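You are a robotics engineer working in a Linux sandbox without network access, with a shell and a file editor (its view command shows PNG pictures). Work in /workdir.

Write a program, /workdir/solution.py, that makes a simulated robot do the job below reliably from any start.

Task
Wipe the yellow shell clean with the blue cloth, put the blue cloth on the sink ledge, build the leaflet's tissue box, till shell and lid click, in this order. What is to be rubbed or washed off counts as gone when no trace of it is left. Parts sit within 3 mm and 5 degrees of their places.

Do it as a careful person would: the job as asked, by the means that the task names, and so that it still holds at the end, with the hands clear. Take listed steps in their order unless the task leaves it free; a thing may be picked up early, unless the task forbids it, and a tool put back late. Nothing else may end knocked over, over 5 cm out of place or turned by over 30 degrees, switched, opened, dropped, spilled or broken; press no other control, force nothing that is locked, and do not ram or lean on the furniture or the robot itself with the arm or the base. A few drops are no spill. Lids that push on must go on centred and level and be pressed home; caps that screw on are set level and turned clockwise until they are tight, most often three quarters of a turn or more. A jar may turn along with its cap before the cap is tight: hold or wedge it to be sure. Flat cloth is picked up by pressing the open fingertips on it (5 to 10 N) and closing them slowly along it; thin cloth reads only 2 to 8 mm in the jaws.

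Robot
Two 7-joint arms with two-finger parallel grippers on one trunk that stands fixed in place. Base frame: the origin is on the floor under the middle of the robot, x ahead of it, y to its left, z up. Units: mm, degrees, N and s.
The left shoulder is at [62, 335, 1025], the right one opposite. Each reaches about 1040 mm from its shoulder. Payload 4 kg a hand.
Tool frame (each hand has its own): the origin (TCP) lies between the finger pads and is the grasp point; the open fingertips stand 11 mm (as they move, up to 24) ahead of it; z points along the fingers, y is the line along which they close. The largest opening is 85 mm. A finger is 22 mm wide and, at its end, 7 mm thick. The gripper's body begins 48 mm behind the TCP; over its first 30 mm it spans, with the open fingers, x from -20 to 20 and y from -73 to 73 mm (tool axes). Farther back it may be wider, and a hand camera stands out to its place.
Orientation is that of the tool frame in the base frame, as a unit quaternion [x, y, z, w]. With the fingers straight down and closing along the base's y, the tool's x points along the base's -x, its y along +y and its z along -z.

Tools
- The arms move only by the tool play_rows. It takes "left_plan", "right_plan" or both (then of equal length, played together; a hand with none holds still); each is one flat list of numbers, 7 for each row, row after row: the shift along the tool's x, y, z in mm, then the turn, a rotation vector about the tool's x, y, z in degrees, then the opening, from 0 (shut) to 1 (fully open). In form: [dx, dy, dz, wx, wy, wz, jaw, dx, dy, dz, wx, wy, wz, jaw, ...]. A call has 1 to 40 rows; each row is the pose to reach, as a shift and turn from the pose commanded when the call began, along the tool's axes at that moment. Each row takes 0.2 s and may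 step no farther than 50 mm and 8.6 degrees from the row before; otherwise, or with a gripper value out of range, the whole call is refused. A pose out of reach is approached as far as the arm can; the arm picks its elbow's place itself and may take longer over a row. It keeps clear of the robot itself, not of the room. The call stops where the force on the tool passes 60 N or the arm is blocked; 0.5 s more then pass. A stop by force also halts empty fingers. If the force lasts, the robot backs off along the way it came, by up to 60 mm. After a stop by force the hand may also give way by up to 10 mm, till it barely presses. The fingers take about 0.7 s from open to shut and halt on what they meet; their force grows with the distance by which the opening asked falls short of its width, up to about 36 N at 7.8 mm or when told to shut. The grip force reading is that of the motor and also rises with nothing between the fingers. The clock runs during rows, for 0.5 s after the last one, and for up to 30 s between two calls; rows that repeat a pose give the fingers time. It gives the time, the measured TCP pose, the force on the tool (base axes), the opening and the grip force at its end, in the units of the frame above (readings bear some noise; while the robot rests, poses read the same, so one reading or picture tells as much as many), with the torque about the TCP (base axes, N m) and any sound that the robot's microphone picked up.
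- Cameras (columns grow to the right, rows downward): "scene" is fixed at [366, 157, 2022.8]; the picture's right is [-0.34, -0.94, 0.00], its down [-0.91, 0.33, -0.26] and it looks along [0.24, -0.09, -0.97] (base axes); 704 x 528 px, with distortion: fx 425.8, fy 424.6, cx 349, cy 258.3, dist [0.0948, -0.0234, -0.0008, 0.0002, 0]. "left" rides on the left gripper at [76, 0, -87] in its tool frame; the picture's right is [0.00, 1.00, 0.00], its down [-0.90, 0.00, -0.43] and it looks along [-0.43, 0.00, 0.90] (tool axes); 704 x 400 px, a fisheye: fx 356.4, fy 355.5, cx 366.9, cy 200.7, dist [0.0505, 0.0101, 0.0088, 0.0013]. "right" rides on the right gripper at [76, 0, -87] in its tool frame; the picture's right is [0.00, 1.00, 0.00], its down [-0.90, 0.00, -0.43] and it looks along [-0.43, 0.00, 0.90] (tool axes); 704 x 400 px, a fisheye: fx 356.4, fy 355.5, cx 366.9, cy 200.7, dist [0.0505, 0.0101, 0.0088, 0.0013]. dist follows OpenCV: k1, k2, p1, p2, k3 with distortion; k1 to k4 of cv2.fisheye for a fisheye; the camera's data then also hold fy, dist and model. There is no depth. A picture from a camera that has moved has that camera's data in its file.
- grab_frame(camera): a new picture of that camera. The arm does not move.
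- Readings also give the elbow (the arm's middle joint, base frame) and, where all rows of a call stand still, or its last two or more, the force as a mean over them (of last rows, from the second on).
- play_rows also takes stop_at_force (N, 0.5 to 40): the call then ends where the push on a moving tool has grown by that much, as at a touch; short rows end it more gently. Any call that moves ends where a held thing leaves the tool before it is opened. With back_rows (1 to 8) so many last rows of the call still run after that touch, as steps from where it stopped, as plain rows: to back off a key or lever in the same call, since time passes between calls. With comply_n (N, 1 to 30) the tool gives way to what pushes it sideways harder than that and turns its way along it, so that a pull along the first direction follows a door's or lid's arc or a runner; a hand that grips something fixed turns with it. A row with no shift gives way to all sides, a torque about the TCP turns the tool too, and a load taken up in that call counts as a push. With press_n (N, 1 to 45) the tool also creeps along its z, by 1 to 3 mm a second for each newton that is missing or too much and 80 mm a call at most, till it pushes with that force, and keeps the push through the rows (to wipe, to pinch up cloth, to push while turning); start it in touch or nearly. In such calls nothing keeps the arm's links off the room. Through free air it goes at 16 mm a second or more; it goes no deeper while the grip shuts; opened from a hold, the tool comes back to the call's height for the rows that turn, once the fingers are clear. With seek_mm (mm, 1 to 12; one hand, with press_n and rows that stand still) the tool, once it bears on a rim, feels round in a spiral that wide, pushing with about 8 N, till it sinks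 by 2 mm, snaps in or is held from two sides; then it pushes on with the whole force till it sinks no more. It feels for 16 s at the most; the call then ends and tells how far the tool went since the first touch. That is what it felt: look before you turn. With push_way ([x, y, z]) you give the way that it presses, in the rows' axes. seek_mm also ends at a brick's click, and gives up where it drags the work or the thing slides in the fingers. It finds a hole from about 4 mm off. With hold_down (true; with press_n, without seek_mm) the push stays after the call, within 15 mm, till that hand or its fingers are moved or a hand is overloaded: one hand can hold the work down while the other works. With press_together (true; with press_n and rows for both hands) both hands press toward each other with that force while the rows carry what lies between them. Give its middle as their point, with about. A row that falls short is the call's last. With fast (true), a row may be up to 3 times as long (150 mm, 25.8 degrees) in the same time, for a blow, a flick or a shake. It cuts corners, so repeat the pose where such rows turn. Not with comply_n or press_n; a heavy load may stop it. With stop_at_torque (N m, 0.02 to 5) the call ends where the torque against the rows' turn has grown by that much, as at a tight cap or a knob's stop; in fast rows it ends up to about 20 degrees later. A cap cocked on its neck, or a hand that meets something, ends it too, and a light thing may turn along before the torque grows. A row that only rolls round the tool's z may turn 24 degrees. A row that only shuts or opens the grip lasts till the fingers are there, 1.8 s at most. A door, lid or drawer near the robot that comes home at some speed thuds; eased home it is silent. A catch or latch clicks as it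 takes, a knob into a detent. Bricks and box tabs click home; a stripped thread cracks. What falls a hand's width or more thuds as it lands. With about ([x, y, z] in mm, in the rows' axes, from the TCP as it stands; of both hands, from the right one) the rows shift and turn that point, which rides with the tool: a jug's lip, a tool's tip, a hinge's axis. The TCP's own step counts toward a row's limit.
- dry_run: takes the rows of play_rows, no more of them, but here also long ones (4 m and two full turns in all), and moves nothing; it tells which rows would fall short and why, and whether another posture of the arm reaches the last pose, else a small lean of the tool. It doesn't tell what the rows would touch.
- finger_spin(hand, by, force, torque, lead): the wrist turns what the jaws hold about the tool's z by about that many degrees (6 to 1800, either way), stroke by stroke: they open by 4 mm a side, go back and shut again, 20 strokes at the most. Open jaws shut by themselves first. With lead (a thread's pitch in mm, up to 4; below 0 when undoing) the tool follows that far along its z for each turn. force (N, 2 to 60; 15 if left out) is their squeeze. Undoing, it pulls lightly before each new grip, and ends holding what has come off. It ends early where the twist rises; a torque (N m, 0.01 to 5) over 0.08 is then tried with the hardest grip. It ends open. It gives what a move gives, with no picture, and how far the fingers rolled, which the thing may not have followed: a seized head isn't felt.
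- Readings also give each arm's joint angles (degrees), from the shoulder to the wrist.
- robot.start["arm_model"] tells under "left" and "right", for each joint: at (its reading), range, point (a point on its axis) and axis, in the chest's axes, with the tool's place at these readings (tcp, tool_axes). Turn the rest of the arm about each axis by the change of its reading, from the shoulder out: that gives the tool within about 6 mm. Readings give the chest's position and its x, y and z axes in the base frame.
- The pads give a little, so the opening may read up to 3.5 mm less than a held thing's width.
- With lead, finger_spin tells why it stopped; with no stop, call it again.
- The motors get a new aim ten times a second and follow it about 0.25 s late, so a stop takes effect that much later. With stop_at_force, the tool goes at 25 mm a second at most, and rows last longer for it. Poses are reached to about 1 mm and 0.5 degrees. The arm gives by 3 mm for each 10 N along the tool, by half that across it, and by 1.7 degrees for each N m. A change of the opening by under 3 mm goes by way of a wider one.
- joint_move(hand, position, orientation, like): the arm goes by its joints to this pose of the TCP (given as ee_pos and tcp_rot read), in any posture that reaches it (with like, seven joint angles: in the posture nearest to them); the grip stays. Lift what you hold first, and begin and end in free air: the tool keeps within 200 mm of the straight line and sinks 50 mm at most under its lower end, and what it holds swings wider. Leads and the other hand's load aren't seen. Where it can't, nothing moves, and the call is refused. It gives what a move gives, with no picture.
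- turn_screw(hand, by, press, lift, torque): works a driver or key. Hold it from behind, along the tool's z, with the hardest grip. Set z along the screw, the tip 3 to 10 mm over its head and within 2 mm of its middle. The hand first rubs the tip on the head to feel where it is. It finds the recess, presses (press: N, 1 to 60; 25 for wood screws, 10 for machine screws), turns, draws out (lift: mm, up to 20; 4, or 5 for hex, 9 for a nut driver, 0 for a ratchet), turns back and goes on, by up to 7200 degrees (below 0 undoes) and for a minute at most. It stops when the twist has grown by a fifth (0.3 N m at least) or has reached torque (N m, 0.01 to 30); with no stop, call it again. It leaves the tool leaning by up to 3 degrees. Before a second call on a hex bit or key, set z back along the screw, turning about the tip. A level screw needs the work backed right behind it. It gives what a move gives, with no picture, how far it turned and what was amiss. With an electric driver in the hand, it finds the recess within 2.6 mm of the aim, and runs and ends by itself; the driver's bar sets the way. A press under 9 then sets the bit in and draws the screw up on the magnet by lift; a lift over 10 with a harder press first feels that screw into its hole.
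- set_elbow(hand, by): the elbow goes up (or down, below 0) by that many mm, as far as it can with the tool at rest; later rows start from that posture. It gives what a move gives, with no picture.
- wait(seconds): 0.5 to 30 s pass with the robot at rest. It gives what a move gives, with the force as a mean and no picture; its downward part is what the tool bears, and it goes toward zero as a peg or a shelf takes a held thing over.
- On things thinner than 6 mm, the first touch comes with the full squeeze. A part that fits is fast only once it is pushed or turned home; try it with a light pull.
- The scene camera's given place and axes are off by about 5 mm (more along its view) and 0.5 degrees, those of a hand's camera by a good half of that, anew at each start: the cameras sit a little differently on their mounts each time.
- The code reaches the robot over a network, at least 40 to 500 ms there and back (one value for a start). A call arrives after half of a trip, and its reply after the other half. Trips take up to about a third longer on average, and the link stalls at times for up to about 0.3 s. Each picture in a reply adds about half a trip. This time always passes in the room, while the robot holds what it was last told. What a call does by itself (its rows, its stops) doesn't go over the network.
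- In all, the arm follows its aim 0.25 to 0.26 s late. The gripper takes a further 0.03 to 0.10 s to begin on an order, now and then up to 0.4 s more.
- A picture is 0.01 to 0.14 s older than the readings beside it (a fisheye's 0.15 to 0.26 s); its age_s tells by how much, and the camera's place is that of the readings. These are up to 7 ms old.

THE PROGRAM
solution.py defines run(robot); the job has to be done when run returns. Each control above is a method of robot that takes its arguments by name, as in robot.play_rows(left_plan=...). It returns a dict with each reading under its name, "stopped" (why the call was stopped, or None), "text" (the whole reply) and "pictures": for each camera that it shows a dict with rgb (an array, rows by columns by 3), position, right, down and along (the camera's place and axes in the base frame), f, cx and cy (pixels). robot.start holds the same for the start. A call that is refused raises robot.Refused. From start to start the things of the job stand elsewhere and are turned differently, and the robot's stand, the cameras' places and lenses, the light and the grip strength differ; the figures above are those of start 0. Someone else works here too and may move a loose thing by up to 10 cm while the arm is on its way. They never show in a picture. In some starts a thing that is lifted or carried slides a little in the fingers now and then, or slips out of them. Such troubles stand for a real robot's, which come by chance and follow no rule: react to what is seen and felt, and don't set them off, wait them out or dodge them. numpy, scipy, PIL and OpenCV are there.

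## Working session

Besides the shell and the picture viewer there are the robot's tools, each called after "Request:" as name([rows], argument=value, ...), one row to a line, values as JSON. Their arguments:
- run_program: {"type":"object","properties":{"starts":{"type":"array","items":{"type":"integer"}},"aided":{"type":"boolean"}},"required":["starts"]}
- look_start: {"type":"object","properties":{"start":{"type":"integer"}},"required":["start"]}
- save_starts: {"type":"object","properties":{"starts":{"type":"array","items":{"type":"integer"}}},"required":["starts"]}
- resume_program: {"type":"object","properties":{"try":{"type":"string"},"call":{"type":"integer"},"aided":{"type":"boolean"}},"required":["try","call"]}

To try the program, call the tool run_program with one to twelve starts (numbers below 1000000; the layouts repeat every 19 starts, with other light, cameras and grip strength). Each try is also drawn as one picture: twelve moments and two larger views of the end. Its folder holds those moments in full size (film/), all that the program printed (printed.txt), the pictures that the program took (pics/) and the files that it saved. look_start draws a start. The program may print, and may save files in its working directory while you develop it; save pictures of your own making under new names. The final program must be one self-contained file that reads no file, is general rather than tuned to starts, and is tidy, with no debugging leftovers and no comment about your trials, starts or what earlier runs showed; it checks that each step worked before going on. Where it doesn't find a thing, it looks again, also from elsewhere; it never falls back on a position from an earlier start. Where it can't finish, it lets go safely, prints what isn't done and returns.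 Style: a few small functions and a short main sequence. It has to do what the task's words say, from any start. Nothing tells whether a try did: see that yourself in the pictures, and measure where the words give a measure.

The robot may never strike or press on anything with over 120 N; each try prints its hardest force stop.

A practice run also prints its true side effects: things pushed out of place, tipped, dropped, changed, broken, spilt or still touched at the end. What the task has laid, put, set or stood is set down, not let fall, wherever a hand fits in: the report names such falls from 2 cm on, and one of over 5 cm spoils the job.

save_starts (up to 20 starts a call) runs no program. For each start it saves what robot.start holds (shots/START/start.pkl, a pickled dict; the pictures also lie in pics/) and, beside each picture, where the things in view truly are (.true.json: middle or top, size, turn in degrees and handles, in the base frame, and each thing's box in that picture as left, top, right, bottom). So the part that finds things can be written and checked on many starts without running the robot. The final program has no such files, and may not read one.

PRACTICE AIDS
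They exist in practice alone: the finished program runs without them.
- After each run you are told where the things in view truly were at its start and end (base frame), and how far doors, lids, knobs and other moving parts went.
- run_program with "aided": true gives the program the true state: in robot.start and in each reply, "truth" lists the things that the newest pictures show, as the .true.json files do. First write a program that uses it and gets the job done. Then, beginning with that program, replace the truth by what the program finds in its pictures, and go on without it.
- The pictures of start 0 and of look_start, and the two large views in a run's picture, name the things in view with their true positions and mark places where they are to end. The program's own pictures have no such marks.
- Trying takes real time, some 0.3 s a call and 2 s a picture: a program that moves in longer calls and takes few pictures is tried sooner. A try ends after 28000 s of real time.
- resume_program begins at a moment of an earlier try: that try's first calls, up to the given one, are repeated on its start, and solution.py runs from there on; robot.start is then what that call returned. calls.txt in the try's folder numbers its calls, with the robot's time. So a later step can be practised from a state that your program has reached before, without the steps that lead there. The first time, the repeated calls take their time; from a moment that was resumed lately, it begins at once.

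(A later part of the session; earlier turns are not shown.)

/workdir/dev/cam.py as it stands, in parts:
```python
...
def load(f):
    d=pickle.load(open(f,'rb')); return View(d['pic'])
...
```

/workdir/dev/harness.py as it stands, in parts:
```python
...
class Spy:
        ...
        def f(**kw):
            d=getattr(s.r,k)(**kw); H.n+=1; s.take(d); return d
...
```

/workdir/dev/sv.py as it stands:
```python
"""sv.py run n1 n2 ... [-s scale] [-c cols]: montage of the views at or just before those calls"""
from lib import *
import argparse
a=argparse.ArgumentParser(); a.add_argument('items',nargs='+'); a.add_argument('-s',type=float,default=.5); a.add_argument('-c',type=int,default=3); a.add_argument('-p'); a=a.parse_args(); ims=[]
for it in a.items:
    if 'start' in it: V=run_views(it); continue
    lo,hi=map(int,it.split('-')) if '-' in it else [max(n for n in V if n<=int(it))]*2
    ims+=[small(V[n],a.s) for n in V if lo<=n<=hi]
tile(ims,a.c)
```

```bash
cd /workdir; sed -n 1,330p src/d_job.py
```

```text
# ---------------------------------------------------------------- planning

# Boxes, as their lowest and highest corners, that have to be free of other parts.
HAND_ROOM = [((-22, -75, -120), (22, 75, -45)), ((0, -35, -130), (105, 35, -62))]
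BUILD_ROOM = [((-112, -48, -300), (112, 48, 300)), ((-55, -82, 30), (90, 82, 300))]
WIPE_ROOM = [((-110, -130, -300), (110, 50, 300)), ((-120, -230, 30), (120, 0, 300)),
             ((-130, -290, 60), (130, 0, 300)), ((-130, 0, 30), (25, 112, 300))]
NEVER = 99                       # the count of extra grasps for what cannot be done


def clearance(boxes, frames, points):
    """How near points come to boxes, for one frame or each of many; below zero inside."""
    local = apply(inv(frames), points)
    return np.min([np.maximum(low - local, local - high).max(-1).min(-1)
                   for low, high in np.array(boxes)], 0)


def squared(grip, hold):
    """A part's pose in the tool, once the pads have centred it and turned it square."""
    off = grip @ hold
    return shift(off[0, 3], 0, off[2, 3]) @ turn(y=rotvec(off)[1]) @ inv(hold)


def rubbing(face, x, z, gap):
    """The cloth hand, slanting down at the shell's -y wall, its fingertips a gap from (x, z)."""
    return face @ shift(x, -36 - gap, z) @ turn(x=60) @ turn(z=90) @ DOWN @ shift(z=-24)


class Bench:
    """The two arms and what is known of the counter."""

    def __init__(self, robot):
        self.arms = self.left, self.right = Arm(robot, 'left'), Arm(robot, 'right')
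        self.poses, self.built = {}, []
        self.ledge = self.cloth = self.holder = self.low = self.high = None

    def use(self, arm):
        """Gives the work area over to one arm."""
        self.other(arm).park()
        return arm

    def other(self, arm):
        return self.left if arm is self.right else self.right

    def nearest(self, pose):
        return min(self.arms, key=lambda arm: arm.excess(pose @ DOWN))

    def others(self, part):
        return np.vstack([apply(pose, p.body) for p, pose in self.poses.items() if p.name != part.name])

    def plan(self, part, start, goal, arms=None):
        """The best (arm, start, hold) to carry a part to a goal in one grasp, or None."""
        options = []
        starts = [start @ turn(z=spin) for spin in part.spins]
        if part is POT and distance(start, goal) < 30:
            starts = [start @ turn(z=yaw_of(goal) - yaw_of(start))]
        least = max(self.nearest(start).excess(start @ shift(z=30) @ part.holds[0]), 0)
        for arm, pose, hold in ((a, p, h) for a in arms or self.arms for p in starts for h in part.holds):
            excess = arm.excess(shift(z=30) @ pose @ hold)
            if excess > least + 20:
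                continue
            pick = arm.leaned(pose @ hold)
            place = goal @ inv(squared(inv(pick) @ pose, hold))
            twist = max(abs(arm.twist(pick)), abs(arm.twist(place)))
            stretch = arm.excess(shift(z=part.mouth + 15) @ place)
            if twist < 140 and stretch < -3:
                fingers = ((-12, -part.jaws[0] / 2 - 22, -45), (12, part.jaws[0] / 2 + 22, 22))
                room = clearance([fingers, *HAND_ROOM], np.array([pick, place]), self.others(part))
                askew = abs((inv(pose) @ pick)[2, 1]) * 100
                cost = (max(excess, -40) + max(stretch, -40) / 2 + max(twist - 70, 0) / 2
                        + 5 * askew - 8 * room.clip(max=12).sum())
                options.append((cost, (arm, pose, hold)))
        return min(options, key=lambda option: option[0])[1] if options else None

    def detours(self, part, start, goal, arms=None):
        return 0 if self.plan(part, start, goal, arms) else 1

    def best_spot(self, part, room, detours, movable=(), aside=20, keep=None):
        """The place for a part that takes the fewest extra grasps, and what is in the way there.

        detours counts such grasps for a place; keep is a room, with its frame, to stay out of.
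        """
        spots = level_poses(grid(*(np.arange(a, b, 15) for a, b in zip(self.low + 45, self.high)),
                                 [COUNTER], range(0, 360, 15 if part is not POT else 90)).reshape(-1, 4))
        bodies = apply(spots, part.body)
        inside = ((bodies[..., :2] > self.low + 12) & (bodies[..., :2] < self.high)).all((1, 2))
        spots = spots[inside & (clearance(*keep, bodies) > 8 if keep else True)]
        others = [p for p in self.poses if p.name != part.name]
        space = np.array([clearance(room, spots, apply(self.poses[p], p.body)) for p in others])
        costs = ([1.2 if p in movable else NEVER for p in others] @ (space < 0)
                 + norm(spots[:, :2, 3] - (self.low[0] + 140, aside), axis=1) / 900
                 - np.where(space < 0, 25, space).min(0).clip(max=25) / 50)
        cost, best = NEVER / 2, None
        for i in np.argsort(costs):
            if costs[i] >= cost - 0.2:
                break
            cost, best = min((cost, best), (costs[i] + detours(spots[i]), i), key=lambda c: c[0])
        if best is None:
            raise GiveUp(f'there is no place for the {part.name}')
        return spots[best], [p for p, gap in zip(others, space[:, best]) if gap < 0]

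    def move_aside(self, part, keep):
        detours = lambda spot: NEVER * self.detours(part, self.poses[part], spot)
        self.bring(part, self.best_spot(part, part.room, detours, keep=keep)[0])

    def free_spot(self, part, room, detours, aside=20):
        """A place for a part, cleared of what was in the way."""
        movable = {BASE, PACK, SHELL, POT}.difference(self.built)
        while True:
            spot, in_the_way = self.best_spot(part, room, detours, movable, aside)
            try:
                for other in in_the_way:
                    movable.remove(other)
                    self.persist(other, lambda: self.move_aside(other, (room, spot)))
                return spot
            except GiveUp:
                continue

    # ------------------------------------------------------------ finding things

    def overview(self, arm, x, y, gap=430):
        point = shift(x, y, COUNTER)
        return self.use(arm).look(arm.facing(point @ turn(z=arm.heading(point @ DOWN) / 2), gap, 25))

    def find_cloth(self, near):
        for dx, dy in ((0, 0), (100, 0), (0, 220), (150, 260)):
            self.cloth = cloth_in(self.overview(self.right, near[0, 3] + dx, near[1, 3] + dy))
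            if self.cloth is not None:
                return self.cloth
        raise GiveUp('the cloth is not to be seen')

    def overviews(self):
        """Views of the whole counter from the ledge to the parts board."""
        x, y = self.low
        return [self.overview(arm, x + dx, y + dy)
                for arm, dy in ((self.right, 170), (self.left, 600)) for dx in (130, 300)]

    def spot(self, shapes, views, middle, span):
        """Searches views round a point for a part in any of its shapes; tells whether it was there."""
        part, found = shapes[0], []
        heights = {0, 22 if part in (FRAME, LID) else 8} | ({22, 36, part.seat[2, 3]} if self.built else set())
        for shape in shapes:
            near, reach = (self.holder, 10) if shape is DIVIDER and self.holder is not None else (middle, span)
            if shape is FALLEN_DIVIDER:
                views = [view.without([apply(self.poses[BASE], BASE.body)]) for view in views]
            pose = search(shape, views, near - reach, near + reach, [COUNTER + h for h in heights])
            if shape is not FALLEN_DIVIDER or max(view.shows(apply(pose, shape.body)) for view in views) > 0.6:
                found.append((agreement(shape, views, pose), shape, pose))
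        share, shape, pose = max(found, key=lambda candidate: candidate[0], default=(0, None, None))
        if share < {DIVIDER: 0.62, FALLEN_DIVIDER: 0.75}.get(shape, 0.5):
            return False
        self.poses.pop(part.twin, None)
        self.poses[part] = levelled(pose)
        self.poses[shape] = oriented(shape, views, pose if tilt_of(pose) > 4 else levelled(pose))
        return True

    def spot_anywhere(self, shapes, views):
        return self.spot(shapes, views, self.low + (240, 400), np.array([240, 480]))

    def find(self, part, near):
        """Looks for a part afresh, standing or fallen, near a pose first, then all over."""
        arm, middle = self.nearest(near), near[:2, 3]
        shapes = [part, part.twin] if part.twin else [part]
        for offsets in (((-20, -70), (30, 70)), ((-110, 30), (90, -30))):
            views = [self.overview(arm, *(middle + offset), 340) for offset in offsets]
            if self.spot(shapes, views, middle, 200):
                return
        if not self.spot_anywhere(shapes, self.overviews()):
            raise GiveUp(f'the {part.name} is not to be seen')

    def calibrate(self, arm):
        """Finds how the camera sits on the hand, from the shell seen at several turns of the wrist."""
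        top = shift(*self.poses[SHELL][:3, 3]) @ shift(z=SHELL.size[2])
        top = top @ turn(z=arm.heading(top @ DOWN))
        mount, pose = arm.camera.mount, shift(z=COUNTER - self.poses[SHELL][2, 3]) @ levelled(self.poses[SHELL])
        views = [self.use(arm).look(arm.facing(top @ shift(y=y) @ turn(z=yaw), gap, pitch))
                 for y, yaw, gap, pitch in ((0, 100, 240, 0), (90, 0, 230, 0), (0, 0, 290, 25),
                                            (-90, 0, 230, 0), (0, -100, 240, 0))]
        pose = fit(SHELL, views, pose, SLIDING + MOUNT, (14, 10, 7, 5, 3, 2, 1.5, 1, 1))
        if min(agreement(SHELL, [view], pose) for view in views) < 0.45:
            arm.camera.mount = mount
            raise Setback('the views of the shell disagree')
        self.poses[SHELL] = oriented(SHELL, views, pose)

    def survey(self):
        """Finds the cloth on its ledge and all parts, and sets the bounds of the work area."""
        for arm in self.arms:
            arm.unfold()
        self.ledge = shift(*self.find_cloth(shift(470, -440))[:3, 3]) @ shift(-4, -30)
        self.low = self.ledge[:2, 3] + (-53, 155)
        views = self.overviews()
        for view in views[1::2]:
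            view.camera.white = np.median(chroma(view.rgb[60:300, 150:550]), (0, 1))
        for part in (SHELL, BASE, PACK, POT, LID, FRAME, DIVIDER):
            near = self.poses[LID] if part is DIVIDER else shift(*self.low + (200, 350))
            if not (self.spot([part], views, near[:2, 3], 170) if part is DIVIDER
                    else self.spot_anywhere([part], views)):
                self.find(part, near)
            if part is SHELL:
                for arm in self.arms:
                    self.persist(SHELL, lambda: self.calibrate(arm))
        self.holder = self.poses[DIVIDER][:2, 3]
        self.high = np.array([self.low[0] + 420, self.holder[1] - 60])

    def locate(self, arm, part, hold):
        """Measures a part from across and from just above its grasp, where the hand then stays."""
        guess, things = self.poses[part], self.others(part)
        beside = things[norm(things[:, :2] - (guess @ hold)[:2, 3], axis=1) < 85, 2] - guess[2, 3]
        height = max([part.size[2] + 32, *beside + 25])
        above = shift(z=height - hold[2, 3]) @ hold
        over = shift(*guess[:3, 3]) @ turn(z=yaw_of(guess) + 90) @ shift(z=max(part.size[2] + 85, height + 25))
        views = [self.use(arm).look(arm.leaned(arm.handier(over @ DOWN) @ shift(10), guess))]
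        pose = fit(part, views, guess, SLIDING, (10, 6, 4, 2.5, 1.5))
        views.append(arm.look(arm.leaned(pose @ above, pose @ hold)))
        pose = best_fit(part, views, [pose, fit(part, views, pose, LEVEL)], LOOSE)
        if tilt_of(pose) < 2.5:
            pose = fit(part, views, levelled(pose), LEVEL, (2.5, 1.5, 1))
        if min(agreement(part, [view], pose) for view in views) < 0.45:
            raise Setback('it is not where it was')
        if part is POT:
            pose = pose @ turn(z=yaw_of(guess) - yaw_of(pose))
        self.poses[part] = oriented(part, views, pose)
        return self.poses[part]

    def inspect(self, arm):
        """Measures the box as far as it is built; gives the views."""
        anchor = SHELL if SHELL in self.built else BASE
        for _ in range(3):
            guess = self.poses[anchor]
            top = arm.handier(guess @ shift(z=anchor.size[2]) @ DOWN)
            views = [self.use(arm).look(arm.leaned(top @ shift(x, y, -105), top))
                     for x, y in ((20, -18), (-15, 18))]
            cover = [apply(self.poses[part], part.body) for part in self.built
                     if part in ((PACK, FRAME) if anchor is BASE else (POT, LID))]
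            bare = [view.without(cover) for view in views]
            pose = best_fit(anchor, bare, [guess @ shift(x) for x in range(-18, 19, 6)], SLIDING)
            found = agreement(anchor, bare, pose) > 0.55
            if not found:
                self.find(anchor, guess)
                pose = self.poses[anchor]
            box = shift(*pose[:2, 3], COUNTER) @ turn(z=yaw_of(pose))
            self.poses.update({part: box @ part.seat for part in self.built})
            if found:
                return views
        raise GiveUp('the box is not to be made out')

    def check_hold(self, arm):
        """Sees anew where the load is in the hand, since it may have slid down."""
        if arm.load not in (BASE, DIVIDER):
            views = [arm.look()]
            guesses = [shift(z=-z) @ arm.pose @ arm.held for z in range(0, 28, 7)]
            pose = best_fit(arm.load, views, guesses, HELD)
            if agreement(arm.load, views, pose) > 0.5:
                arm.held = inv(arm.pose) @ pose

    # ------------------------------------------------------------ handling parts

    def persist(self, part, step, done=lambda: False):
        """Repeats a step after each setback, with the hands clear and the part found again."""
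        for _ in range(8):
            try:
                return step()
            except Setback as setback:
                print(f'{part.name}: {setback}; trying again')
                if setback.dropped_at is not None:
                    self.poses[part] = setback.dropped_at
            self.let_go()
            with contextlib.suppress(Setback):
                if done():
                    return
                self.find(part, self.poses[part])
        raise GiveUp(f'the {part.name} could not be handled')

    def let_go(self):
        """Puts back what the hands still hold, then opens and raises them."""
        for arm in sorted(self.arms, key=lambda arm: bool(arm.load)):
            with contextlib.suppress(Setback):
                if arm.load is CLOTH:
                    self.lay_cloth()
                elif arm.load:
                    self.set_down(arm, self.poses[arm.load])
            if arm.load:
                arm.load = None
                arm.feel(shift(z=COUNTER + 26 - arm.pose[2, 3]) @ arm.pose)
            if arm.opening < 85:
                arm.grip(min(arm.read('grip_width') + 6, 85))
                arm.back_off(max(CLEAR + 25 - arm.pose[2, 3], 40))
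                arm.grip(85)

    def grasp(self, arm, part, pose, hold):
        """Closes the hand on a part from just above it; gives the part's pose in the tool."""
        goal = arm.leaned(pose @ hold)
        arm.grip(part.jaws[0] if not hold[1, 3] else BASE.jaws[0])
        above = goal @ shift(z=(part.size[2] + 32 - hold[2, 3]) / hold[2, 2])
        arm.follow([above], 10)
        arm.settle(above)
        if arm.feel(goal, 6, 6) and distance(arm.pose, goal) > 4:
            raise Setback('the fingers met something')
        arm.settle(goal)
        held = squared(inv(arm.pose) @ pose, hold)
        askew = abs((inv(pose) @ goal)[2, 1])
        if not -2.5 < arm.grip(0) - (BASE.width if hold[1, 3] else part.width) < 2.5 + 40 * askew:
            raise Setback('the grasp missed')
        return held

    def fetch(self, part, goal, arms=None):
        """Picks a part up so that it can go to a goal, by way of another place if need be; gives the arm."""
        if part.twin in self.poses and part.tipping is None:
            return self.hand_over(part, goal)
        for _ in range(4):
            start = self.poses[part]
            plan = self.plan(part, start, goal, arms)
            if plan is None:
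                self.bring(part, self.free_spot(part, part.room, lambda spot: NEVER * (
                    self.detours(part, spot, goal, arms) or self.detours(part, start, spot))))
                continue
            arm, self.poses[part], hold = plan
            if part is not BASE and self.built:
                self.inspect(arm)
            pose = self.locate(arm, part, hold)
            if distance(pose, start) < 25 and abs(yaw_of(inv(plan[1]) @ pose)) < 20:
                arm.held, arm.load = self.grasp(arm, part, pose, hold), part
                arm.rise(40 if part is DIVIDER else 28, 7)
                return arm
        raise Setback('it keeps changing its place')

    def hand_over(self, part, goal):
        """One hand lifts a fallen part and holds it out; the other, which is given, takes it by its top."""
        fallen = part.twin
        givers = sorted(self.arms, key=lambda arm: arm.excess(self.poses[fallen] @ DOWN))
```

```bash
cd /workdir; sed -n 330,640p src/d_job.py; cat mk.sh lg.sh sm.sh; cat dev/harness.py
```

```text
        givers = sorted(self.arms, key=lambda arm: arm.excess(self.poses[fallen] @ DOWN))
        plans = [self.plan(part, goal, goal, [self.other(giver)]) for giver in givers]
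        if not any(plans):
            raise GiveUp(f'the place of the {part.name} is out of reach')
        taker, _, hold = plans[0] or plans[1]
        giver = self.other(taker)
        meeting = shift(min(self.low[0] + 220, 690), 0, CLEAR + 55) @ turn(x=-45 * giver.sign) @ turn(z=-90 * giver.sign)
        self.fetch(fallen, meeting, [giver])
        giver.travel(meeting @ inv(giver.held), meeting[2, 3])
        self.check_hold(giver)
        pose = max((giver.pose @ giver.held @ fallen.tipping @ turn(z=spin) for spin in part.spins),
                   key=lambda p: distance(p @ hold @ taker.camera.mount, giver.pose @ giver.camera.mount))
        taker.travel(pose @ hold @ shift(z=-80))
        taker.held, taker.load = self.grasp(taker, part, pose, hold), part
        giver.grip(fallen.jaws[0])
        giver.back_off(80)
        giver.grip(85)
        giver.park()
        del self.poses[fallen]
        return taker

    def carry(self, arm, goal):
        """Takes the load to high above a goal; one that would topple if it fell stays low while it can."""
        over = shift(z=CLEAR + 12 - goal[2, 3]) @ goal @ inv(arm.held)
        self.use(arm)
        if arm.load in (DIVIDER, POT):
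            things = self.others(arm.load)
            things = things[things[:, 2] > (arm.pose @ arm.held)[2, 3] - 20, :2]
            line = np.linspace(arm.pose[:2, 3], over[:2, 3], 40)
            free = (norm(line[:, None] - things, axis=2) > 60).all(1)
            last = line[max(np.cumprod(free).sum() - 1, 0)]
            arm.travel(arm.leaned(shift(*last - line[0]) @ arm.pose), 0)
        arm.travel(arm.leaned(over), over[2, 3])
        self.check_hold(arm)

    def set_down(self, arm, goal):
        self.carry(arm, goal)
        arm.travel(arm.leaned(shift(z=35) @ goal @ inv(arm.held)), 0)
        arm.feel(arm.leaned(shift(z=-12) @ goal @ inv(arm.held)))
        self.release(arm, arm.load, goal)

    def release(self, arm, part, pose):
        arm.grip(part.jaws[1])
        self.poses[part] = pose
        arm.rise(pose[2, 3] + part.size[2] + 40 - arm.pose[2, 3])
        arm.grip(85)

    def bring(self, part, goal):
        self.set_down(self.fetch(part, goal), goal)

    # ------------------------------------------------------------ wiping

    def marks(self):
        """The dirtier long wall of the shell, as the turn that makes it -y, and the marks on it."""
        arm, found = self.nearest(self.poses[SHELL]), []
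        for spin in (0, 180):
            face = self.poses[SHELL] @ turn(z=spin)
            views = [self.use(arm).look(arm.leaned(arm.handier(face @ shift(0, -y, z) @ DOWN),
                                                   face @ shift(z=40)))
                     for y, z in ((140, 160), (205, 150))]
            face = fit(SHELL, views, face, SLIDING)
            if agreement(SHELL, views, face) < 0.4:
                raise Setback('it is not where it was')
            found.append((turn(z=spin), marks_in(views, face)))
        return max(found, key=lambda wall: len(wall[1]))

    def pinch(self, face):
        """How the left hand reaches the shell's +y wall, leaning along it if need be; or None."""
        for pitch in range(0, 41, 5):
            hold = shift(0, 34.5, 60) @ DOWN @ turn(y=pitch)
            if self.left.excess(shift(z=50) @ face @ hold) < -10:
                return hold

    def wiping_place(self, spin):
        def detours(face):
            hand, hold = rubbing(face, 0, 38, 80), self.pinch(face)
            if (hold is None or not -80 < yaw_of(face) < 20 or hand[0, 3] < self.low[0] + 20
                    or not -400 < self.right.excess(hand) < -60):
                return NEVER
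            return self.detours(SHELL, self.poses[SHELL], face @ spin) + (tilt_of(hold @ DOWN) / 45) ** 2

        return self.free_spot(SHELL, WIPE_ROOM, detours, -170)

    def present(self, spin):
        """Stands the shell where the left hand can hold it and the right one wipe the dirty wall."""
        face = self.wiping_place(spin)
        self.bring(SHELL, face @ spin)
        hold = spin @ self.pinch(face)
        pose = self.locate(self.left, SHELL, hold)
        if distance(pose, face) > 20 or abs(yaw_of(inv(face @ spin) @ pose)) > 20:
            raise Setback('it is not where it was put')
        self.grasp(self.left, SHELL, pose, hold)
        return pose @ spin

    def take_cloth(self):
        arm = self.right
        for _ in range(4):
            view = arm.look(arm.facing(self.cloth, 260, 15))
            cloth = cloth_in(view)
            if cloth is None:
                raise Setback('the cloth is not where it was')
            self.cloth = cloth
            arm.grip(51)
            arm.travel(arm.leaned(shift(z=50) @ cloth @ DOWN))
            arm.feel(shift(z=-55) @ arm.pose, 3, 3)
            arm.play([[0, 0, 0, 0, 0, 0, jaw] for jaw in np.r_[0.6, np.linspace(0.6, 0, 11), 0, 0]], press_n=8)
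            arm.opening = 0
            arm.rise(60)
            if arm.read('grip_width') > 1.5:
                arm.load = CLOTH
                return
            arm.grip(85)
        raise Setback('the cloth did not come up')

    def rub(self, face, marks):
        arm = self.right
        low = np.min([*marks, (-30, 0, 30)], 0) - (20, 0, 2)
        high = np.max([*marks, (30, 0, 46)], 0) + (20, 0, 0)
        (left, _, bottom), (right, _, top) = np.clip([low, high], (-80, -99, 24), (80, 99, 60))
        arm.travel(rubbing(face, 0, 45, 100), CLEAR + 150)
        arm.follow([rubbing(face, 0, 38, 40)], 15)
        if not arm.feel(rubbing(face, 0, 38, -5), 5):
            raise Setback('the cloth did not touch it')
        middle = (bottom + top) / 2
        strokes = ((left, middle), (left, bottom), (right, bottom), (right, top), (left, top),
                   (left, middle), (right, middle), (0, middle))
        for _ in range(3):
            gap = -36 - (inv(face) @ arm.pose @ shift(z=24))[1, 3]
            arm.follow([rubbing(face, x, z, gap) for x, z in strokes], 15, press_n=6,
                       push_way=(inv(arm.pose) @ face)[:3, 1].tolist())
        arm.follow([rubbing(face, 0, 45, 100)], 15)

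    def lay_cloth(self):
        """Lays the hanging cloth along the ledge, foot first."""
        arm = self.right
        arm.travel(self.ledge @ shift(0, 45, 150) @ DOWN, CLEAR + 150)
        arm.follow([self.ledge @ shift(0, 40, 110) @ DOWN, self.ledge @ shift(0, -35, 50) @ DOWN], 12)
        arm.feel(self.ledge @ shift(0, -35, 24) @ DOWN, 3)
        arm.grip(50)
        arm.rise(100)
        arm.grip(85)

    def cloth_to_ledge(self):
        """Sees to it that the cloth lies on the ledge."""
        for _ in range(5):
            try:
                if self.right.load:
                    self.lay_cloth()
                x, y = (inv(self.ledge) @ self.find_cloth(self.ledge))[:2, 3]
                if abs(x) < 25 and abs(y) < 70:
                    return
                self.take_cloth()
            except Setback as setback:
                print(f'{CLOTH}: {setback}; trying again')
                self.let_go()
        raise GiveUp('the cloth would not stay on the ledge')

    def wipe_wall(self, spin, marks):
        self.cloth_to_ledge()
        face = self.present(spin)
        self.take_cloth()
        self.rub(face, marks)
        self.left.grip(BASE.jaws[0])
        self.left.rise(70)
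        self.left.grip(85)
        self.left.park()
        self.cloth_to_ledge()

    def wipe_shell(self):
        for wiped in range(4):
            spin, marks = self.persist(SHELL, self.marks)
            if wiped and not len(marks):
                return
            self.persist(SHELL, lambda: self.wipe_wall(spin, marks))

    # ------------------------------------------------------------ building

    def reaches(self, box, spare=0):
        """Whether the parts from the board can go into a box at this pose."""
        return all(self.plan(part, self.poses[part], shift(z=spare) @ box @ part.seat) for part in ON_BOARD)

    def building_place(self):
        def detours(box):
            if not self.reaches(box, 15):
                return NEVER
            return (sum(self.detours(part, self.poses[part], box @ part.seat) for part in (PACK, SHELL, POT))
                    + self.detours(BASE, self.poses[BASE], box))

        box = self.poses[BASE]
        if clearance(BUILD_ROOM, box, self.others(BASE)) > 3 and detours(box) < 2:
            return box
        return self.free_spot(BASE, BUILD_ROOM, detours)

    def place_base(self):
        box = self.building_place()
        if box is not self.poses[BASE]:
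            self.bring(BASE, box)
        hold = inv(box) @ self.left.handier(box @ shift(z=18) @ DOWN)
        if not self.reaches(self.locate(self.left, BASE, hold)):
            raise Setback('it is out of reach')

    def click(self, arm):
        """Presses ever harder till the tabs click."""
        for force in (6, 10, 13, 16, 20, 25):
            if not arm.clicked:
                arm.press(force)
        arm.ease()
        return arm.clicked

    def insert(self, arm, part):
        """Lowers a part into its seat, trying round about if it catches."""
        seat = self.poses[BASE] @ part.seat
        self.carry(arm, seat)
        for x, y in ((0, 0), (1.2, 0), (-1.2, 0), (0, 1.3), (0, -1.3), (2.4, 1), (-2.4, -1), (-1, 2.5), (1, -2.5)):
            goal = seat @ shift(x, y) @ inv(arm.held)
            if part is DIVIDER:
                goal = shift(z=max(seat[2, 3] + 90 - goal[2, 3], 0)) @ goal
            over = shift(z=max(seat[2, 3] + part.mouth + 6, CLEAR - 25) - seat[2, 3]) @ goal
            if arm.pose[2, 3] > over[2, 3] + 20:
                arm.follow([shift(z=20) @ over], 15)
            mouth = shift(z=part.mouth + 5) @ goal
            if not arm.feel(mouth, 4, 6):
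                arm.settle(mouth)
                arm.feel(shift(z=-3) @ goal, 4, 3 if part.mouth < 20 else 5)
            gap = arm.pose[2, 3] - goal[2, 3]
            if gap < {DIVIDER: 40, FRAME: 8, SHELL: 4.5, LID: 4.5}.get(part, 3):
                if not part.clicks or self.click(arm):
                    return
            arm.rise(max(part.mouth + 6 - gap, 8), 5)
            self.check_hold(arm)
        raise Setback('it would not go in')

    def square_stack(self, arm):
        """Lines the frame and the pack up in the middle of the base, between the fingers."""
        arm.grip(80)
        goal = self.poses[BASE] @ FRAME.seat @ shift(z=4) @ DOWN
        goal = min(goal, goal @ turn(z=180), key=lambda pose: norm(rotvec(inv(arm.pose) @ pose)))
        arm.feel(goal)
        arm.settle(goal)
        arm.grip(53)

    def height_of(self, arm, point):
        """Feels with a shut finger how far above a point a top is."""
        arm.grip(0)
        tip = arm.handier(point @ DOWN) @ shift(z=-fingertip(0))
        arm.travel(shift(z=25) @ tip, 0)
        if arm.feel(shift(z=-6) @ tip, 4, 3):
            arm.press(6)
        height = arm.pose[2, 3] - tip[2, 3]
        arm.rise(40)
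        arm.grip(85)
        return height

    def seated(self, part):
        """Whether a part that has been let go sits in its place."""
        if part.clicks:
            return any(arm.clicked for arm in self.arms)
        if norm((self.poses[BASE] @ part.seat - self.poses[part])[:2, 3]) > 30:
            return False
        arm = min(self.arms, key=lambda arm: distance(arm.pose, self.poses[BASE]))
        views = self.inspect(arm)
        seat = self.poses[BASE] @ part.seat
        if part is DIVIDER:
            return abs(self.height_of(arm, seat @ turn(z=-90) @ shift(5, 0, part.size[2]))) < 3
        pose = fit(part, views, seat, SLIDING)
        off, askew = inv(seat) @ pose, inv(pose) @ fit(part, views, pose, LOOSE)
        return (agreement(part, views, pose) > 0.5 and in_colour(part, views, pose[None], 2)[0] > 0.12
                and norm(off[:2, 3]) < 2.5
                and (part is POT or abs(yaw_of(off)) < 4 and tilt_of(askew) < 4.5 and abs(askew[2, 3]) < 4.5))

    def fit_in(self, part):
        arm = self.fetch(part, self.poses[BASE] @ part.seat)
        self.insert(arm, part)
        if part is FRAME:
            self.square_stack(arm)
        self.release(arm, part, self.poses[BASE] @ part.seat)
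        if not self.seated(part):
            raise Setback('it is not in its place')

    def build(self):
        self.persist(BASE, self.place_base)
        self.built.append(BASE)
        for part in PARTS[1:]:
            self.left.clicked = self.right.clicked = False
            self.persist(part, lambda: self.fit_in(part), lambda: self.seated(part))
            self.poses[part] = self.poses[BASE] @ part.seat
            self.built.append(part)


def run(robot):
    bench = Bench(robot)
    steps = [('finding the things', bench.survey), ('wiping the shell', bench.wipe_shell),
             ('putting the cloth on the ledge', bench.cloth_to_ledge), ('building the box', bench.build)]
    try:
        while steps:
            steps[0][1]()
            steps.pop(0)
    except (GiveUp, Setback, robot.Refused) as reason:
        print(f'Stopped: {reason}. Not done: {", ".join(name for name, _ in steps)}.')
    with contextlib.suppress(Setback, robot.Refused):
        bench.let_go()
        for arm in bench.arms:
            arm.park()
#!/bin/bash
# mk.sh [extra files]: builds solution.py
cd /workdir; { cat src/a_parts.py; echo; cat src/b_vision.py; echo; cat src/c_arm.py; echo; cat src/d_job.py; for f in "$@"; do cat dev/$f.py; done; } > solution.py; python3 -c "import solution"
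#!/bin/bash
# lg.sh run from to : log lines between two sim times
awk -v a=${2:-0} -v b=${3:-99999} '$1+0>=a && $1+0<=b' /workdir/runs/$1/log.txt | grep -v "as much as was\|END\|= spot .* True" | sed 's/  */ /g; s/\[ /[/g; s/ \]/]/g' | cut -c1-${4:-125}
#!/bin/bash
# sm.sh RUN : setbacks, slides, moved things and end offsets of each start
for d in /workdir/runs/$1_start*; do echo "== ${d##*start} $(grep -h END $d/log.txt | sed 's/.*END//; s/true off seat//; s/tilt 0//; s/yaw -\?0//; s/  */ /g; s/ \]/]/g; s/\[ /[/g' | tr -d '\n' | sed 's/  */ /g')"
grep -h '!!\|~SLID\|~stop\|Traceback\|= marks\|pop\|take_cloth' $d/log.txt | sed 's/  */ /g; s/ w \[.*//' | cut -c1-${2:-110}; done


# ================= development harness
import pickle, time, traceback, functools
np.set_printoptions(suppress=True, linewidth=200, precision=1)
NAMES={'green box base':BASE,'slim tissue pack':PACK,'steel press frame':FRAME,'yellow shell':SHELL,'green divider':DIVIDER,'toothpick pot':POT,'quilted lid':LID}
class H: held=None; q=None; t=0; n=0; T={}; depth=0; views=[]; log=None; bench=None; w0=time.time(); heard=[]
def P(*a): print('%6.1f #%d %s'%(H.t,H.n,' '*H.depth),*a,file=H.log,flush=True)
def tp(x):
    p=NAMES[x['name']]; return shift(*x['centre'][:2],x['centre'][2]-p.size[2]/2 if x['tilt']>0 else x['foot_top_z'][0])@turn(z=x['yaw']+90*(p is DIVIDER))
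def truth(part):
    for n,p in NAMES.items():
        if p is part and n in H.T: return H.T[n]
def err(part,T):
    if part.tipping is not None and T is not None and truth(part.twin): x=truth(part.twin); return 'derr %s %s tilt %.1f/%d'%((T@np.r_[0,0,part.size[2]/2,1])[:3]-x['centre'],brief(T),tilt_of(T),x['tilt'])
    x=truth(part)
    if x is None or T is None: return 'at %s'%brief(T)
    D=inv(tp(x))@T; sym=360 if part.sign is not None else 180
    return 'err %s yaw %.1f tilt %.1f/%d'%(D[:3,3],0 if part is POT else (yaw_of(D)+sym/2)%sym-sym/2,tilt_of(T),x['tilt'])
def brief(a):
    if isinstance(a,(Part,)): return a.name.split()[-1]+'_'*(a.tipping is not None)
    if isinstance(a,Arm): return a.side[0].upper()
    if isinstance(a,np.ndarray) and a.shape==(4,4): return '(%.0f,%.0f,%.0f|%.0f)'%(*a[:3,3],yaw_of(a) if a[2,2]>0 else yaw_of(a@DOWN))
    if isinstance(a,np.ndarray): return 'arr%d'%len(a)
    if isinstance(a,(tuple,list)): return '['+' '.join(map(brief,a))+']' if len(a)<4 and not any(isinstance(v,View) for v in a) else '..'
    if isinstance(a,(float,np.floating)): return '%.1f'%a
    return '' if callable(a) or a is None else str(a)[:30]
class Spy:
    def __init__(s,r): s.r=r; s.start=r.start; s.Refused=r.Refused; s.take(r.start)
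    def take(s,d):
        H.t=d.get('time_s',H.t)
        for x in d.get('truth',[]):
            o=H.T.get(x['name']); p=NAMES.get(x['name'])
            if o and p and H.bench:
                A=min(H.bench.arms,key=lambda a:norm(np.subtract(d.get(a.side+'_ee_pos',a.pose[:3,3]),x['centre'])))
                if A.load and A.load is not CLOTH and A.load.name==p.name and p is H.held and A.side+'_tcp_rot' in d:
                    T=shift(*d[A.side+'_ee_pos']); T[:3,:3]=Rotation.from_quat(d[A.side+'_tcp_rot']).as_matrix(); q=(inv(T)@np.r_[x['centre'],1])[:3]
                    if H.q is not None and norm(q-H.q)>2.5: P('   ~SLID',brief(p),q-H.q,'tilt',x['tilt'],'tcp',brief(T),'w',d[A.side+'_grip_width'])
                    H.q=q
                elif norm(np.subtract(x['centre'],o['centre']))>(12 if p is H.held else 2.5) or abs(x['tilt']-o['tilt'])>5:
                    P('   ~MOVED',brief(p),o['centre'],'->',x['centre'],'yaw',o['yaw'],x['yaw'],'tilt',x['tilt'],'tcp',np.round(d.get(A.side+'_ee_pos',[])))
            H.T[x['name']]=x
        for l in d.get('text','').splitlines():
            if l.startswith('heard'): P('   ~',l[:80])
        st=d.get('stopped')
        if st and 'as much as was asked' not in st: P('   ~stop',st[:110])
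    def __getattr__(s,k):
        def f(**kw):
            d=getattr(s.r,k)(**kw); H.n+=1; s.take(d); return d
        return f
def wrap(cls,name,after=None,before=True):
    f=getattr(cls,name)
    def g(self,*a,**k):
        if before: P(name,*map(brief,a)); H.depth+=1
        try: r=f(self,*a,**k)
        except (Setback,GiveUp) as e:
            if not getattr(e,'told',0): P('!!',type(e).__name__,name,e,'w',[float(a.read('grip_width')) for a in H.bench.arms]); e.told=1
            raise
        finally: H.depth-=before
        if after:
            m=after(self,r,*a)
            if m: P(' =',name,m)
        return r
    setattr(cls,name,g)
def _look(arm,v,*a):
    v.n=H.n; H.views.append(dict(n=H.n,side=arm.side,tool=v.tool,opening=float(arm.read('grip_width')),mount=arm.camera.mount,white=arm.camera.white,truth=dict(H.T),
        poses={p.name+'_'*(p.tipping is not None):T for p,T in H.bench.poses.items()}))
_ag=agreement
def agreement(part,views,pose):
    r=_ag(part,views,pose); H.heard=(H.heard+[round(float(r),2)])[-3:]; return r
def rel(part):
    x,b=truth(part),truth(BASE)
    if x and b: D=inv(tp(b)@part.seat)@tp(x); return 'true off seat %s yaw %.0f tilt %d'%(D[:3,3],(yaw_of(D)+90)%180-90,x['tilt'])
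    return ''
def _init(b,r,*a): H.bench=b
wrap(Bench,'__init__',_init,False); wrap(Arm,'look',_look,False)
wrap(Bench,'spot',lambda b,r,s,*a:(lambda p:'%s %s %s ag %s'%(brief(p),r if not b.built else r*1,err(p,b.poses.get(p)) if r else '',[H.heard[-1]]))(s[-1] if s[-1] in b.poses else s[0]),False)
wrap(Bench,'calibrate',lambda b,r,arm:'%s ag %s'%(err(SHELL,b.poses[SHELL]),H.heard))
wrap(Bench,'locate',lambda b,r,arm,p,h:'%s %s ag %s'%(brief(p),err(p,r),H.heard[-2:]),False)
wrap(Bench,'inspect',lambda b,r,arm:'%s %s ag %s'%(brief(arm),err(BASE,b.poses[BASE]),H.heard[-1]),False)
wrap(Bench,'check_hold',lambda b,r,arm:'%s ag %s'%(err(arm.load,arm.pose@arm.held),H.heard[-1]),False)
wrap(Bench,'grasp',lambda b,r,arm,p,*a:setattr(H,'held',p) or setattr(H,'q',(inv(arm.pose)@np.r_[truth(p)['centre'],1])[:3] if truth(p) else None) or '%s w %.1f lean %.0f'%(brief(arm),arm.read('grip_width'),tilt_of(arm.pose@DOWN)),False)
wrap(Bench,'seated',lambda b,r,p:'%s ag %s %s'%(r,H.heard[-1],rel(p)),False)
wrap(Bench,'insert',lambda b,r,arm,p:rel(p) or 'ok',False)
wrap(Bench,'height_of',lambda b,r,*a:brief(r),False)
wrap(Bench,'marks',lambda b,r:'spin %.0f n %d %s'%(yaw_of(r[0]),len(r[1]),(r[1].min(0)[::2],r[1].max(0)[::2]) if len(r[1]) else ''),False)
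wrap(Bench,'find_cloth',lambda b,r,*a:'%s true %s'%(brief(r),H.T.get('blue cloth',{}).get('centre')),False)
wrap(Bench,'take_cloth',lambda b,r:'w %.1f'%b.right.read('grip_width'),False)
wrap(Arm,'press',lambda arm,r,f:'%d z %.1f F %s'%(f,arm.pose[2,3],arm.read('wrist_force')),False)
wrap(Arm,'feel',lambda arm,r,g,*a:r and 'touch %s short %.1f F %s'%(brief(arm.pose),distance(arm.pose,g),arm.read('wrist_force')),False)
for n in ('find','bring','present','rub','lay_cloth','place_base','fit_in','move_aside','let_go','hand_over'): wrap(Bench,n)
_run=run
def run(robot):
    H.log=open('log.txt','w')
    try: _run(Spy(robot))
    except Exception: P(traceback.format_exc()); print(traceback.format_exc()[-600:])
    finally:
        for p in PARTS[1:]: P('END',brief(p),rel(p))
        P('wall',time.time()-H.w0,'cpu',time.process_time()); pickle.dump(H.views,open('views.pkl','wb'))
```

```bash
cd /workdir; ./lg.sh 021_start37 310 520 150; ls runs/021_start37 runs/021_start37/film; ./lg.sh 021_start34 400 520 150
```

```text
 324.0 #162 = locate base err [-0.5 -0.4 1.4] yaw 0.5 tilt 0.0/0 ag [0.92, 0.87]
 338.9 #173 = grasp L w 4.2 lean 0
 344.2 #175 = check_hold err [0.6 0.1 1.8] yaw 0.0 tilt 0.5/1 ag 0.87
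 348.3 #177 = feel touch (584,19,883|90) short 13.8 F [1. -0.3 -1.]
 363.1 #186 = locate base err [0.4 0.4 1.2] yaw -0.1 tilt 0.0/0 ag [0.92, 0.91]
 363.1 #186 fit_in pack
 370.0 #192 = inspect L err [0.2 0.4 0.] yaw -0.1 tilt 0.0/0 ag 0.97
 382.2 #198 = locate pack err [-0.4 -0.4 0.9] yaw -0.1 tilt 0.0/0 ag [0.94, 0.91]
 385.6 #201 ~MOVED pack [798.0, 267.0, 876.0] -> [710.0, 221.0, 876.0] yaw -29.0 -30.0 tilt 0 tcp [792. 267. 934.]
 393.8 #206 !! Setback grasp the grasp missed w [0.0, 84.7]
 393.8 #206 let_go
 398.3 #209 = seated False ag 0.91 true off seat [225.3 -86. -6.] yaw 59 tilt 0
 398.3 #209 find pack (797,267,851|151)
 405.0 #215 = spot pack 1 err [-0.2 -0.5 1.] yaw 0.5 tilt 0.0/0 ag [0.95]
 405.0 #215 fit_in pack
 414.8 #221 = inspect L err [0.3 0.4 0.] yaw -0.1 tilt 0.0/0 ag 0.97
 426.5 #227 = locate pack err [-0.3 0.1 0.7] yaw 0.3 tilt 0.0/0 ag [0.94, 0.93]
 429.0 #229 ~MOVED pot [681.0, 172.0, 897.0] -> [685.0, 179.0, 899.0] yaw -151.0 -151.0 tilt 10 tcp [709. 218. 948.]
 430.4 #230 ~MOVED pack [709.0, 219.0, 876.0] -> [711.0, 223.0, 876.0] yaw -31.0 -31.0 tilt 0 tcp [710. 220. 944.]
 430.4 #230 ~MOVED pot [685.0, 179.0, 899.0] -> [687.0, 182.0, 899.0] yaw -151.0 -151.0 tilt 15 tcp [710. 220. 944.]
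 438.7 #236 ~MOVED pack [712.0, 226.0, 876.0] -> [714.0, 230.0, 876.0] yaw -31.0 -31.0 tilt 0 tcp [711. 223. 945.]
 438.7 #236 ~MOVED pot [688.0, 184.0, 899.0] -> [686.0, 181.0, 899.0] yaw -152.0 -151.0 tilt 17 tcp [711. 223. 945.]
 438.7 #236 = feel touch (711,223,945|-31) short 56.1 F [0.4 2.6 14.4]
 438.7 #236 !! Setback grasp the fingers met something w [83.0, 84.7]
 438.7 #236 let_go
 438.7 #236 = seated False ag 0.93 true off seat [236.3 -91. -6.] yaw 59 tilt 0
 438.7 #236 find pack (709,219,851|149)
 440.8 #237 ~MOVED pot [686.0, 181.0, 899.0] -> [679.0, 168.0, 897.0] yaw -151.0 -150.0 tilt 0 tcp [659. 152. 1066.]
 445.5 #242 = spot pack 1 err [0.2 -0.4 0.9] yaw 0.1 tilt 0.0/0 ag [0.96]
 445.5 #242 fit_in pack
 455.1 #248 = inspect L err [0.5 0.3 0.] yaw -0.1 tilt 0.0/0 ag 0.97
 466.7 #254 = locate pack err [0.2 -0.1 0.6] yaw 0.1 tilt 0.0/0 ag [0.94, 0.94]
 472.6 #258 = feel touch (714,230,915|-31) short 26.2 F [0.6 -0.2 1.9]
 472.6 #258 !! Setback grasp the fingers met something w [85.2, 84.7]
 472.6 #258 let_go
 472.6 #258 = seated False ag 0.94 true off seat [236.3 -91. -6.] yaw 59 tilt 0
 472.6 #258 find pack (714,230,851|149)
 479.8 #264 = spot pack 1 err [0.2 -0.1 0.6] yaw 0.0 tilt 0.0/0 ag [0.96]
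 479.8 #264 fit_in pack
 489.4 #270 = inspect L err [0.5 0.3 0.] yaw -0.0 tilt 0.0/0 ag 0.96
 500.9 #276 = locate pack err [0.2 0. 0.6] yaw 0.2 tilt 0.0/0 ag [0.94, 0.94]
 506.7 #280 = feel touch (714,231,914|-31) short 25.8 F [0.6 0.3 1.1]
 506.7 #280 !! Setback grasp the fingers met something w [85.2, 84.7]
 506.7 #280 let_go
 506.7 #280 = seated False ag 0.94 true off seat [236.3 -91. -6.] yaw 59 tilt 0
 506.7 #280 find pack (714,230,851|149)
 513.9 #286 = spot pack 1 err [-0. -0.2 0.9] yaw 0.0 tilt 0.0/0 ag [0.96]
 513.9 #286 fit_in pack
runs/021_start37:
calls.txt
film
film.png
log.txt
pics
printed.txt
solution.py
views.pkl

runs/021_start37/film:
00_0s.png
01_32s.png
02_64s.png
03_86s.png
04_128s.png
05_162s.png
06_218s.png
07_279s.png
08_348s.png
09_433s.png
10_570s.png
11_672s.png
 410.0 #206 = locate base err [-0.6 0.6 1.] yaw 0.1 tilt 0.0/0 ag [0.84, 0.7]
 410.0 #206 fit_in pack
 416.8 #212 = inspect L err [-0.7 0.3 0.] yaw 0.2 tilt 0.0/0 ag 0.96
 427.1 #218 = locate pack err [-0. 0.3 0.2] yaw 0.2 tilt 0.0/0 ag [0.91, 0.94]
 438.1 #225 = feel touch (511,130,893|-104) short 5.1 F [-0.7 1.3 1.2]
 438.1 #225 !! Setback grasp the fingers met something w [85.2, 85.0]
 438.1 #225 let_go
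 438.1 #225 = seated False ag 0.94 true off seat [231.9 -119.1 -6.] yaw -38 tilt 0
 438.1 #225 find pack (510,130,850|76)
 446.9 #231 = spot pack 1 err [0. -0.5 0.6] yaw 0.3 tilt 0.0/0 ag [0.95]
 446.9 #231 fit_in pack
 456.4 #237 = inspect L err [0.1 0.4 0.] yaw 0.1 tilt 0.0/0 ag 0.97
 466.5 #243 = locate pack err [-0. 0.4 -0.2] yaw 0.2 tilt 0.0/0 ag [0.94, 0.94]
 480.2 #252 = feel touch (510,132,892|-104) short 4.4 F [0.3 0. 0.]
 480.2 #252 !! Setback grasp the fingers met something w [85.2, 85.0]
 480.2 #252 let_go
 480.2 #252 = seated False ag 0.94 true off seat [231.9 -119.1 -6.] yaw -38 tilt 0
 480.2 #252 find pack (510,130,850|76)
 489.0 #258 = spot pack 1 err [0.3 -0.7 0.9] yaw 0.4 tilt 0.0/0 ag [0.96]
 489.0 #258 fit_in pack
 499.1 #264 = inspect L err [-0.4 0.4 0.] yaw 0.1 tilt 0.0/0 ag 0.97
 509.4 #270 = locate pack err [0.2 0.5 -0.4] yaw 0.2 tilt 0.0/0 ag [0.93, 0.93]
 514.3 #273 = feel touch (510,131,891|-104) short 3.7 F [0.3 1.1 1.6]
```

```bash
cd /workdir/dev; python3 sv.py 021_start37 254 -s 1 -c 1; cp ../v/a.png ../v/b.png; python3 sv.py 021_start34 218 -s 1 -c 1; cd ..; sed -n 215,228p runs/021_start34/calls.txt | cut -c1-220; python3 - <<'E'
import pickle
V=pickle.load(open('/workdir/runs/021_start34/views.pkl','rb'))
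v=[x for x in V if x['n']==218][0]
for k,x in v['truth'].items(): print(k,x['centre'],x['yaw'],x.get('size'))
E
```

```text
215 421.9 s grab_frame
216 425.6 s play_rows
217 427.1 s wait
218 427.2 s grab_frame
219 428.3 s play_rows
220 429.3 s play_rows
221 431.0 s play_rows
222 432.4 s play_rows
223 433.9 s play_rows
224 435.3 s play_rows
225 438.1 s play_rows
226 442.1 s play_rows
227 443.6 s wait
228 443.7 s grab_frameTraceback (most recent call last):
  File "<stdin>", line 4, in <module>
KeyError: 'yaw'
```

View /workdir/v/a.png

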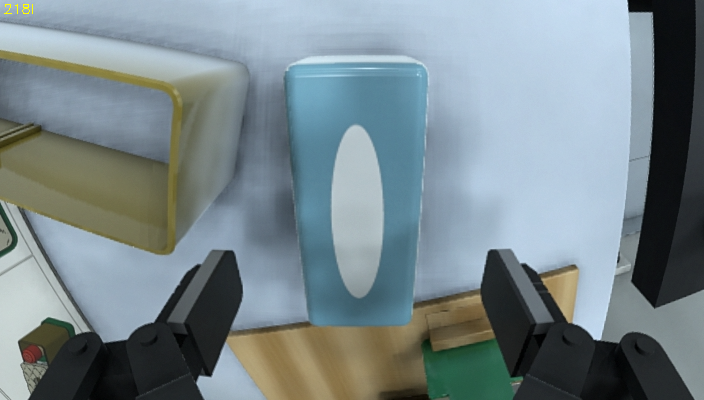

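View /workdir/v/b.png

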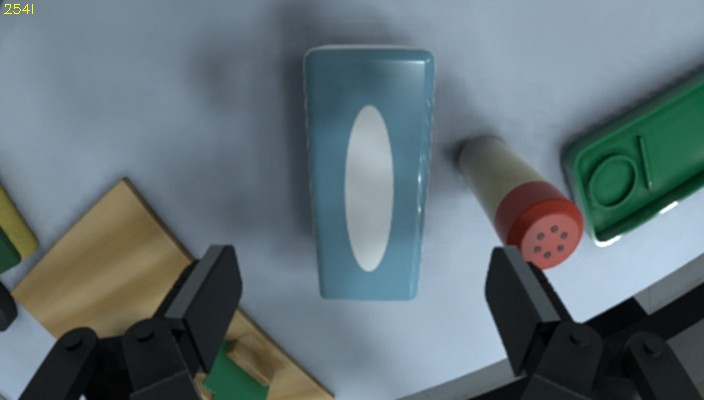

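```bash
cd /workdir; python3 - <<'E'
import pickle,glob,numpy as np
for s in (32,33,39,40,41,42,43,35,36):
    V=pickle.load(open(f'/workdir/runs/021_start{s}/views.pkl','rb'))
    out=[];last=None
    for v in V:
        T=v['truth']
        if 'steel press frame' not in T or 'green box base' not in T: continue
        b=T['green box base']; f=T['steel press frame']; p=T['slim tissue pack']
        a=np.radians(b['yaw']); R=np.array([[np.cos(a),np.sin(a)],[-np.sin(a),np.cos(a)]])
        d=R@(np.array(f['centre'][:2])-b['centre'][:2])+[23.3,0]; e=R@(np.array(p['centre'][:2])-b['centre'][:2])+[23.3,0]
        if abs(d).max()<15 and f['centre'][2]<925:
            t=(round(d[0],1),round(e[0],1))
            if last is None or abs(t[0]-last[0])>0.6: out.append((v['n'],float(t[0]),float(t[1]))); last=t
    print(s,out)
E
grep -h "fit_in\|seated" runs/021_start42/log.txt | sed 's/  */ /g'; grep -h "check_hold" runs/02[01]_start*/log.txt | awk '{print $NF}' | sort -n | head -30 | tr '\n' ' '
```

```text
32 [(285, -0.5, 0.8), (369, -3.1, -0.9), (426, -4.0, -1.4)]
33 [(263, -0.5, -0.5), (339, -3.4, -0.5)]
39 [(275, -0.7, -0.7), (316, 0.3, 0.3), (348, -1.7, -0.7)]
40 [(306, -0.4, -0.0), (378, -2.6, -0.9)]
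41 [(262, 0.3, 0.3), (321, 1.3, 0.3), (353, -1.7, 0.3), (405, -2.7, -0.7)]
42 [(301, 0.3, 0.3), (378, -3.7, -0.7)]
43 [(320, 0.3, 0.3), (393, -1.7, 0.3)]
35 [(249, -0.3, -0.3), (337, -0.9, -0.9), (363, -0.3, -0.3)]
36 [(361, -0.0, -0.0)]
 486.7 #208 fit_in pack
 560.6 #249 = seated True ag 0.94 true off seat [ 0.3 -1. 0. ] yaw 0 tilt 0
 560.6 #249 fit_in frame
 658.1 #304 = seated True ag 0.81 true off seat [0.3 0. 0. ] yaw 0 tilt 0
 658.1 #304 fit_in shell
 734.0 #342 = seated True ag 0.85 true off seat [0. 0. 0.] yaw 0 tilt 0
 734.0 #342 fit_in divider
 819.8 #387 = seated True ag 0.83 true off seat [-1. -0.2 0. ] yaw 0 tilt 0
 819.8 #387 fit_in pot
 884.9 #424 = seated True ag 0.67 true off seat [ 0.5 -1. 0. ] yaw 15 tilt 0
 884.9 #424 fit_in lid
 956.8 #465 = seated True ag 0.73 true off seat [0. 1. 0.] yaw 0 tilt 0
0.43 0.48 0.49 0.6 0.61 0.61 0.63 0.66 0.68 0.69 0.7 0.7 0.71 0.71 0.72 0.72 0.73 0.73 0.73 0.74 0.75 0.75 0.75 0.75 0.76 0.76 0.76 0.77 0.77 0.77 
```

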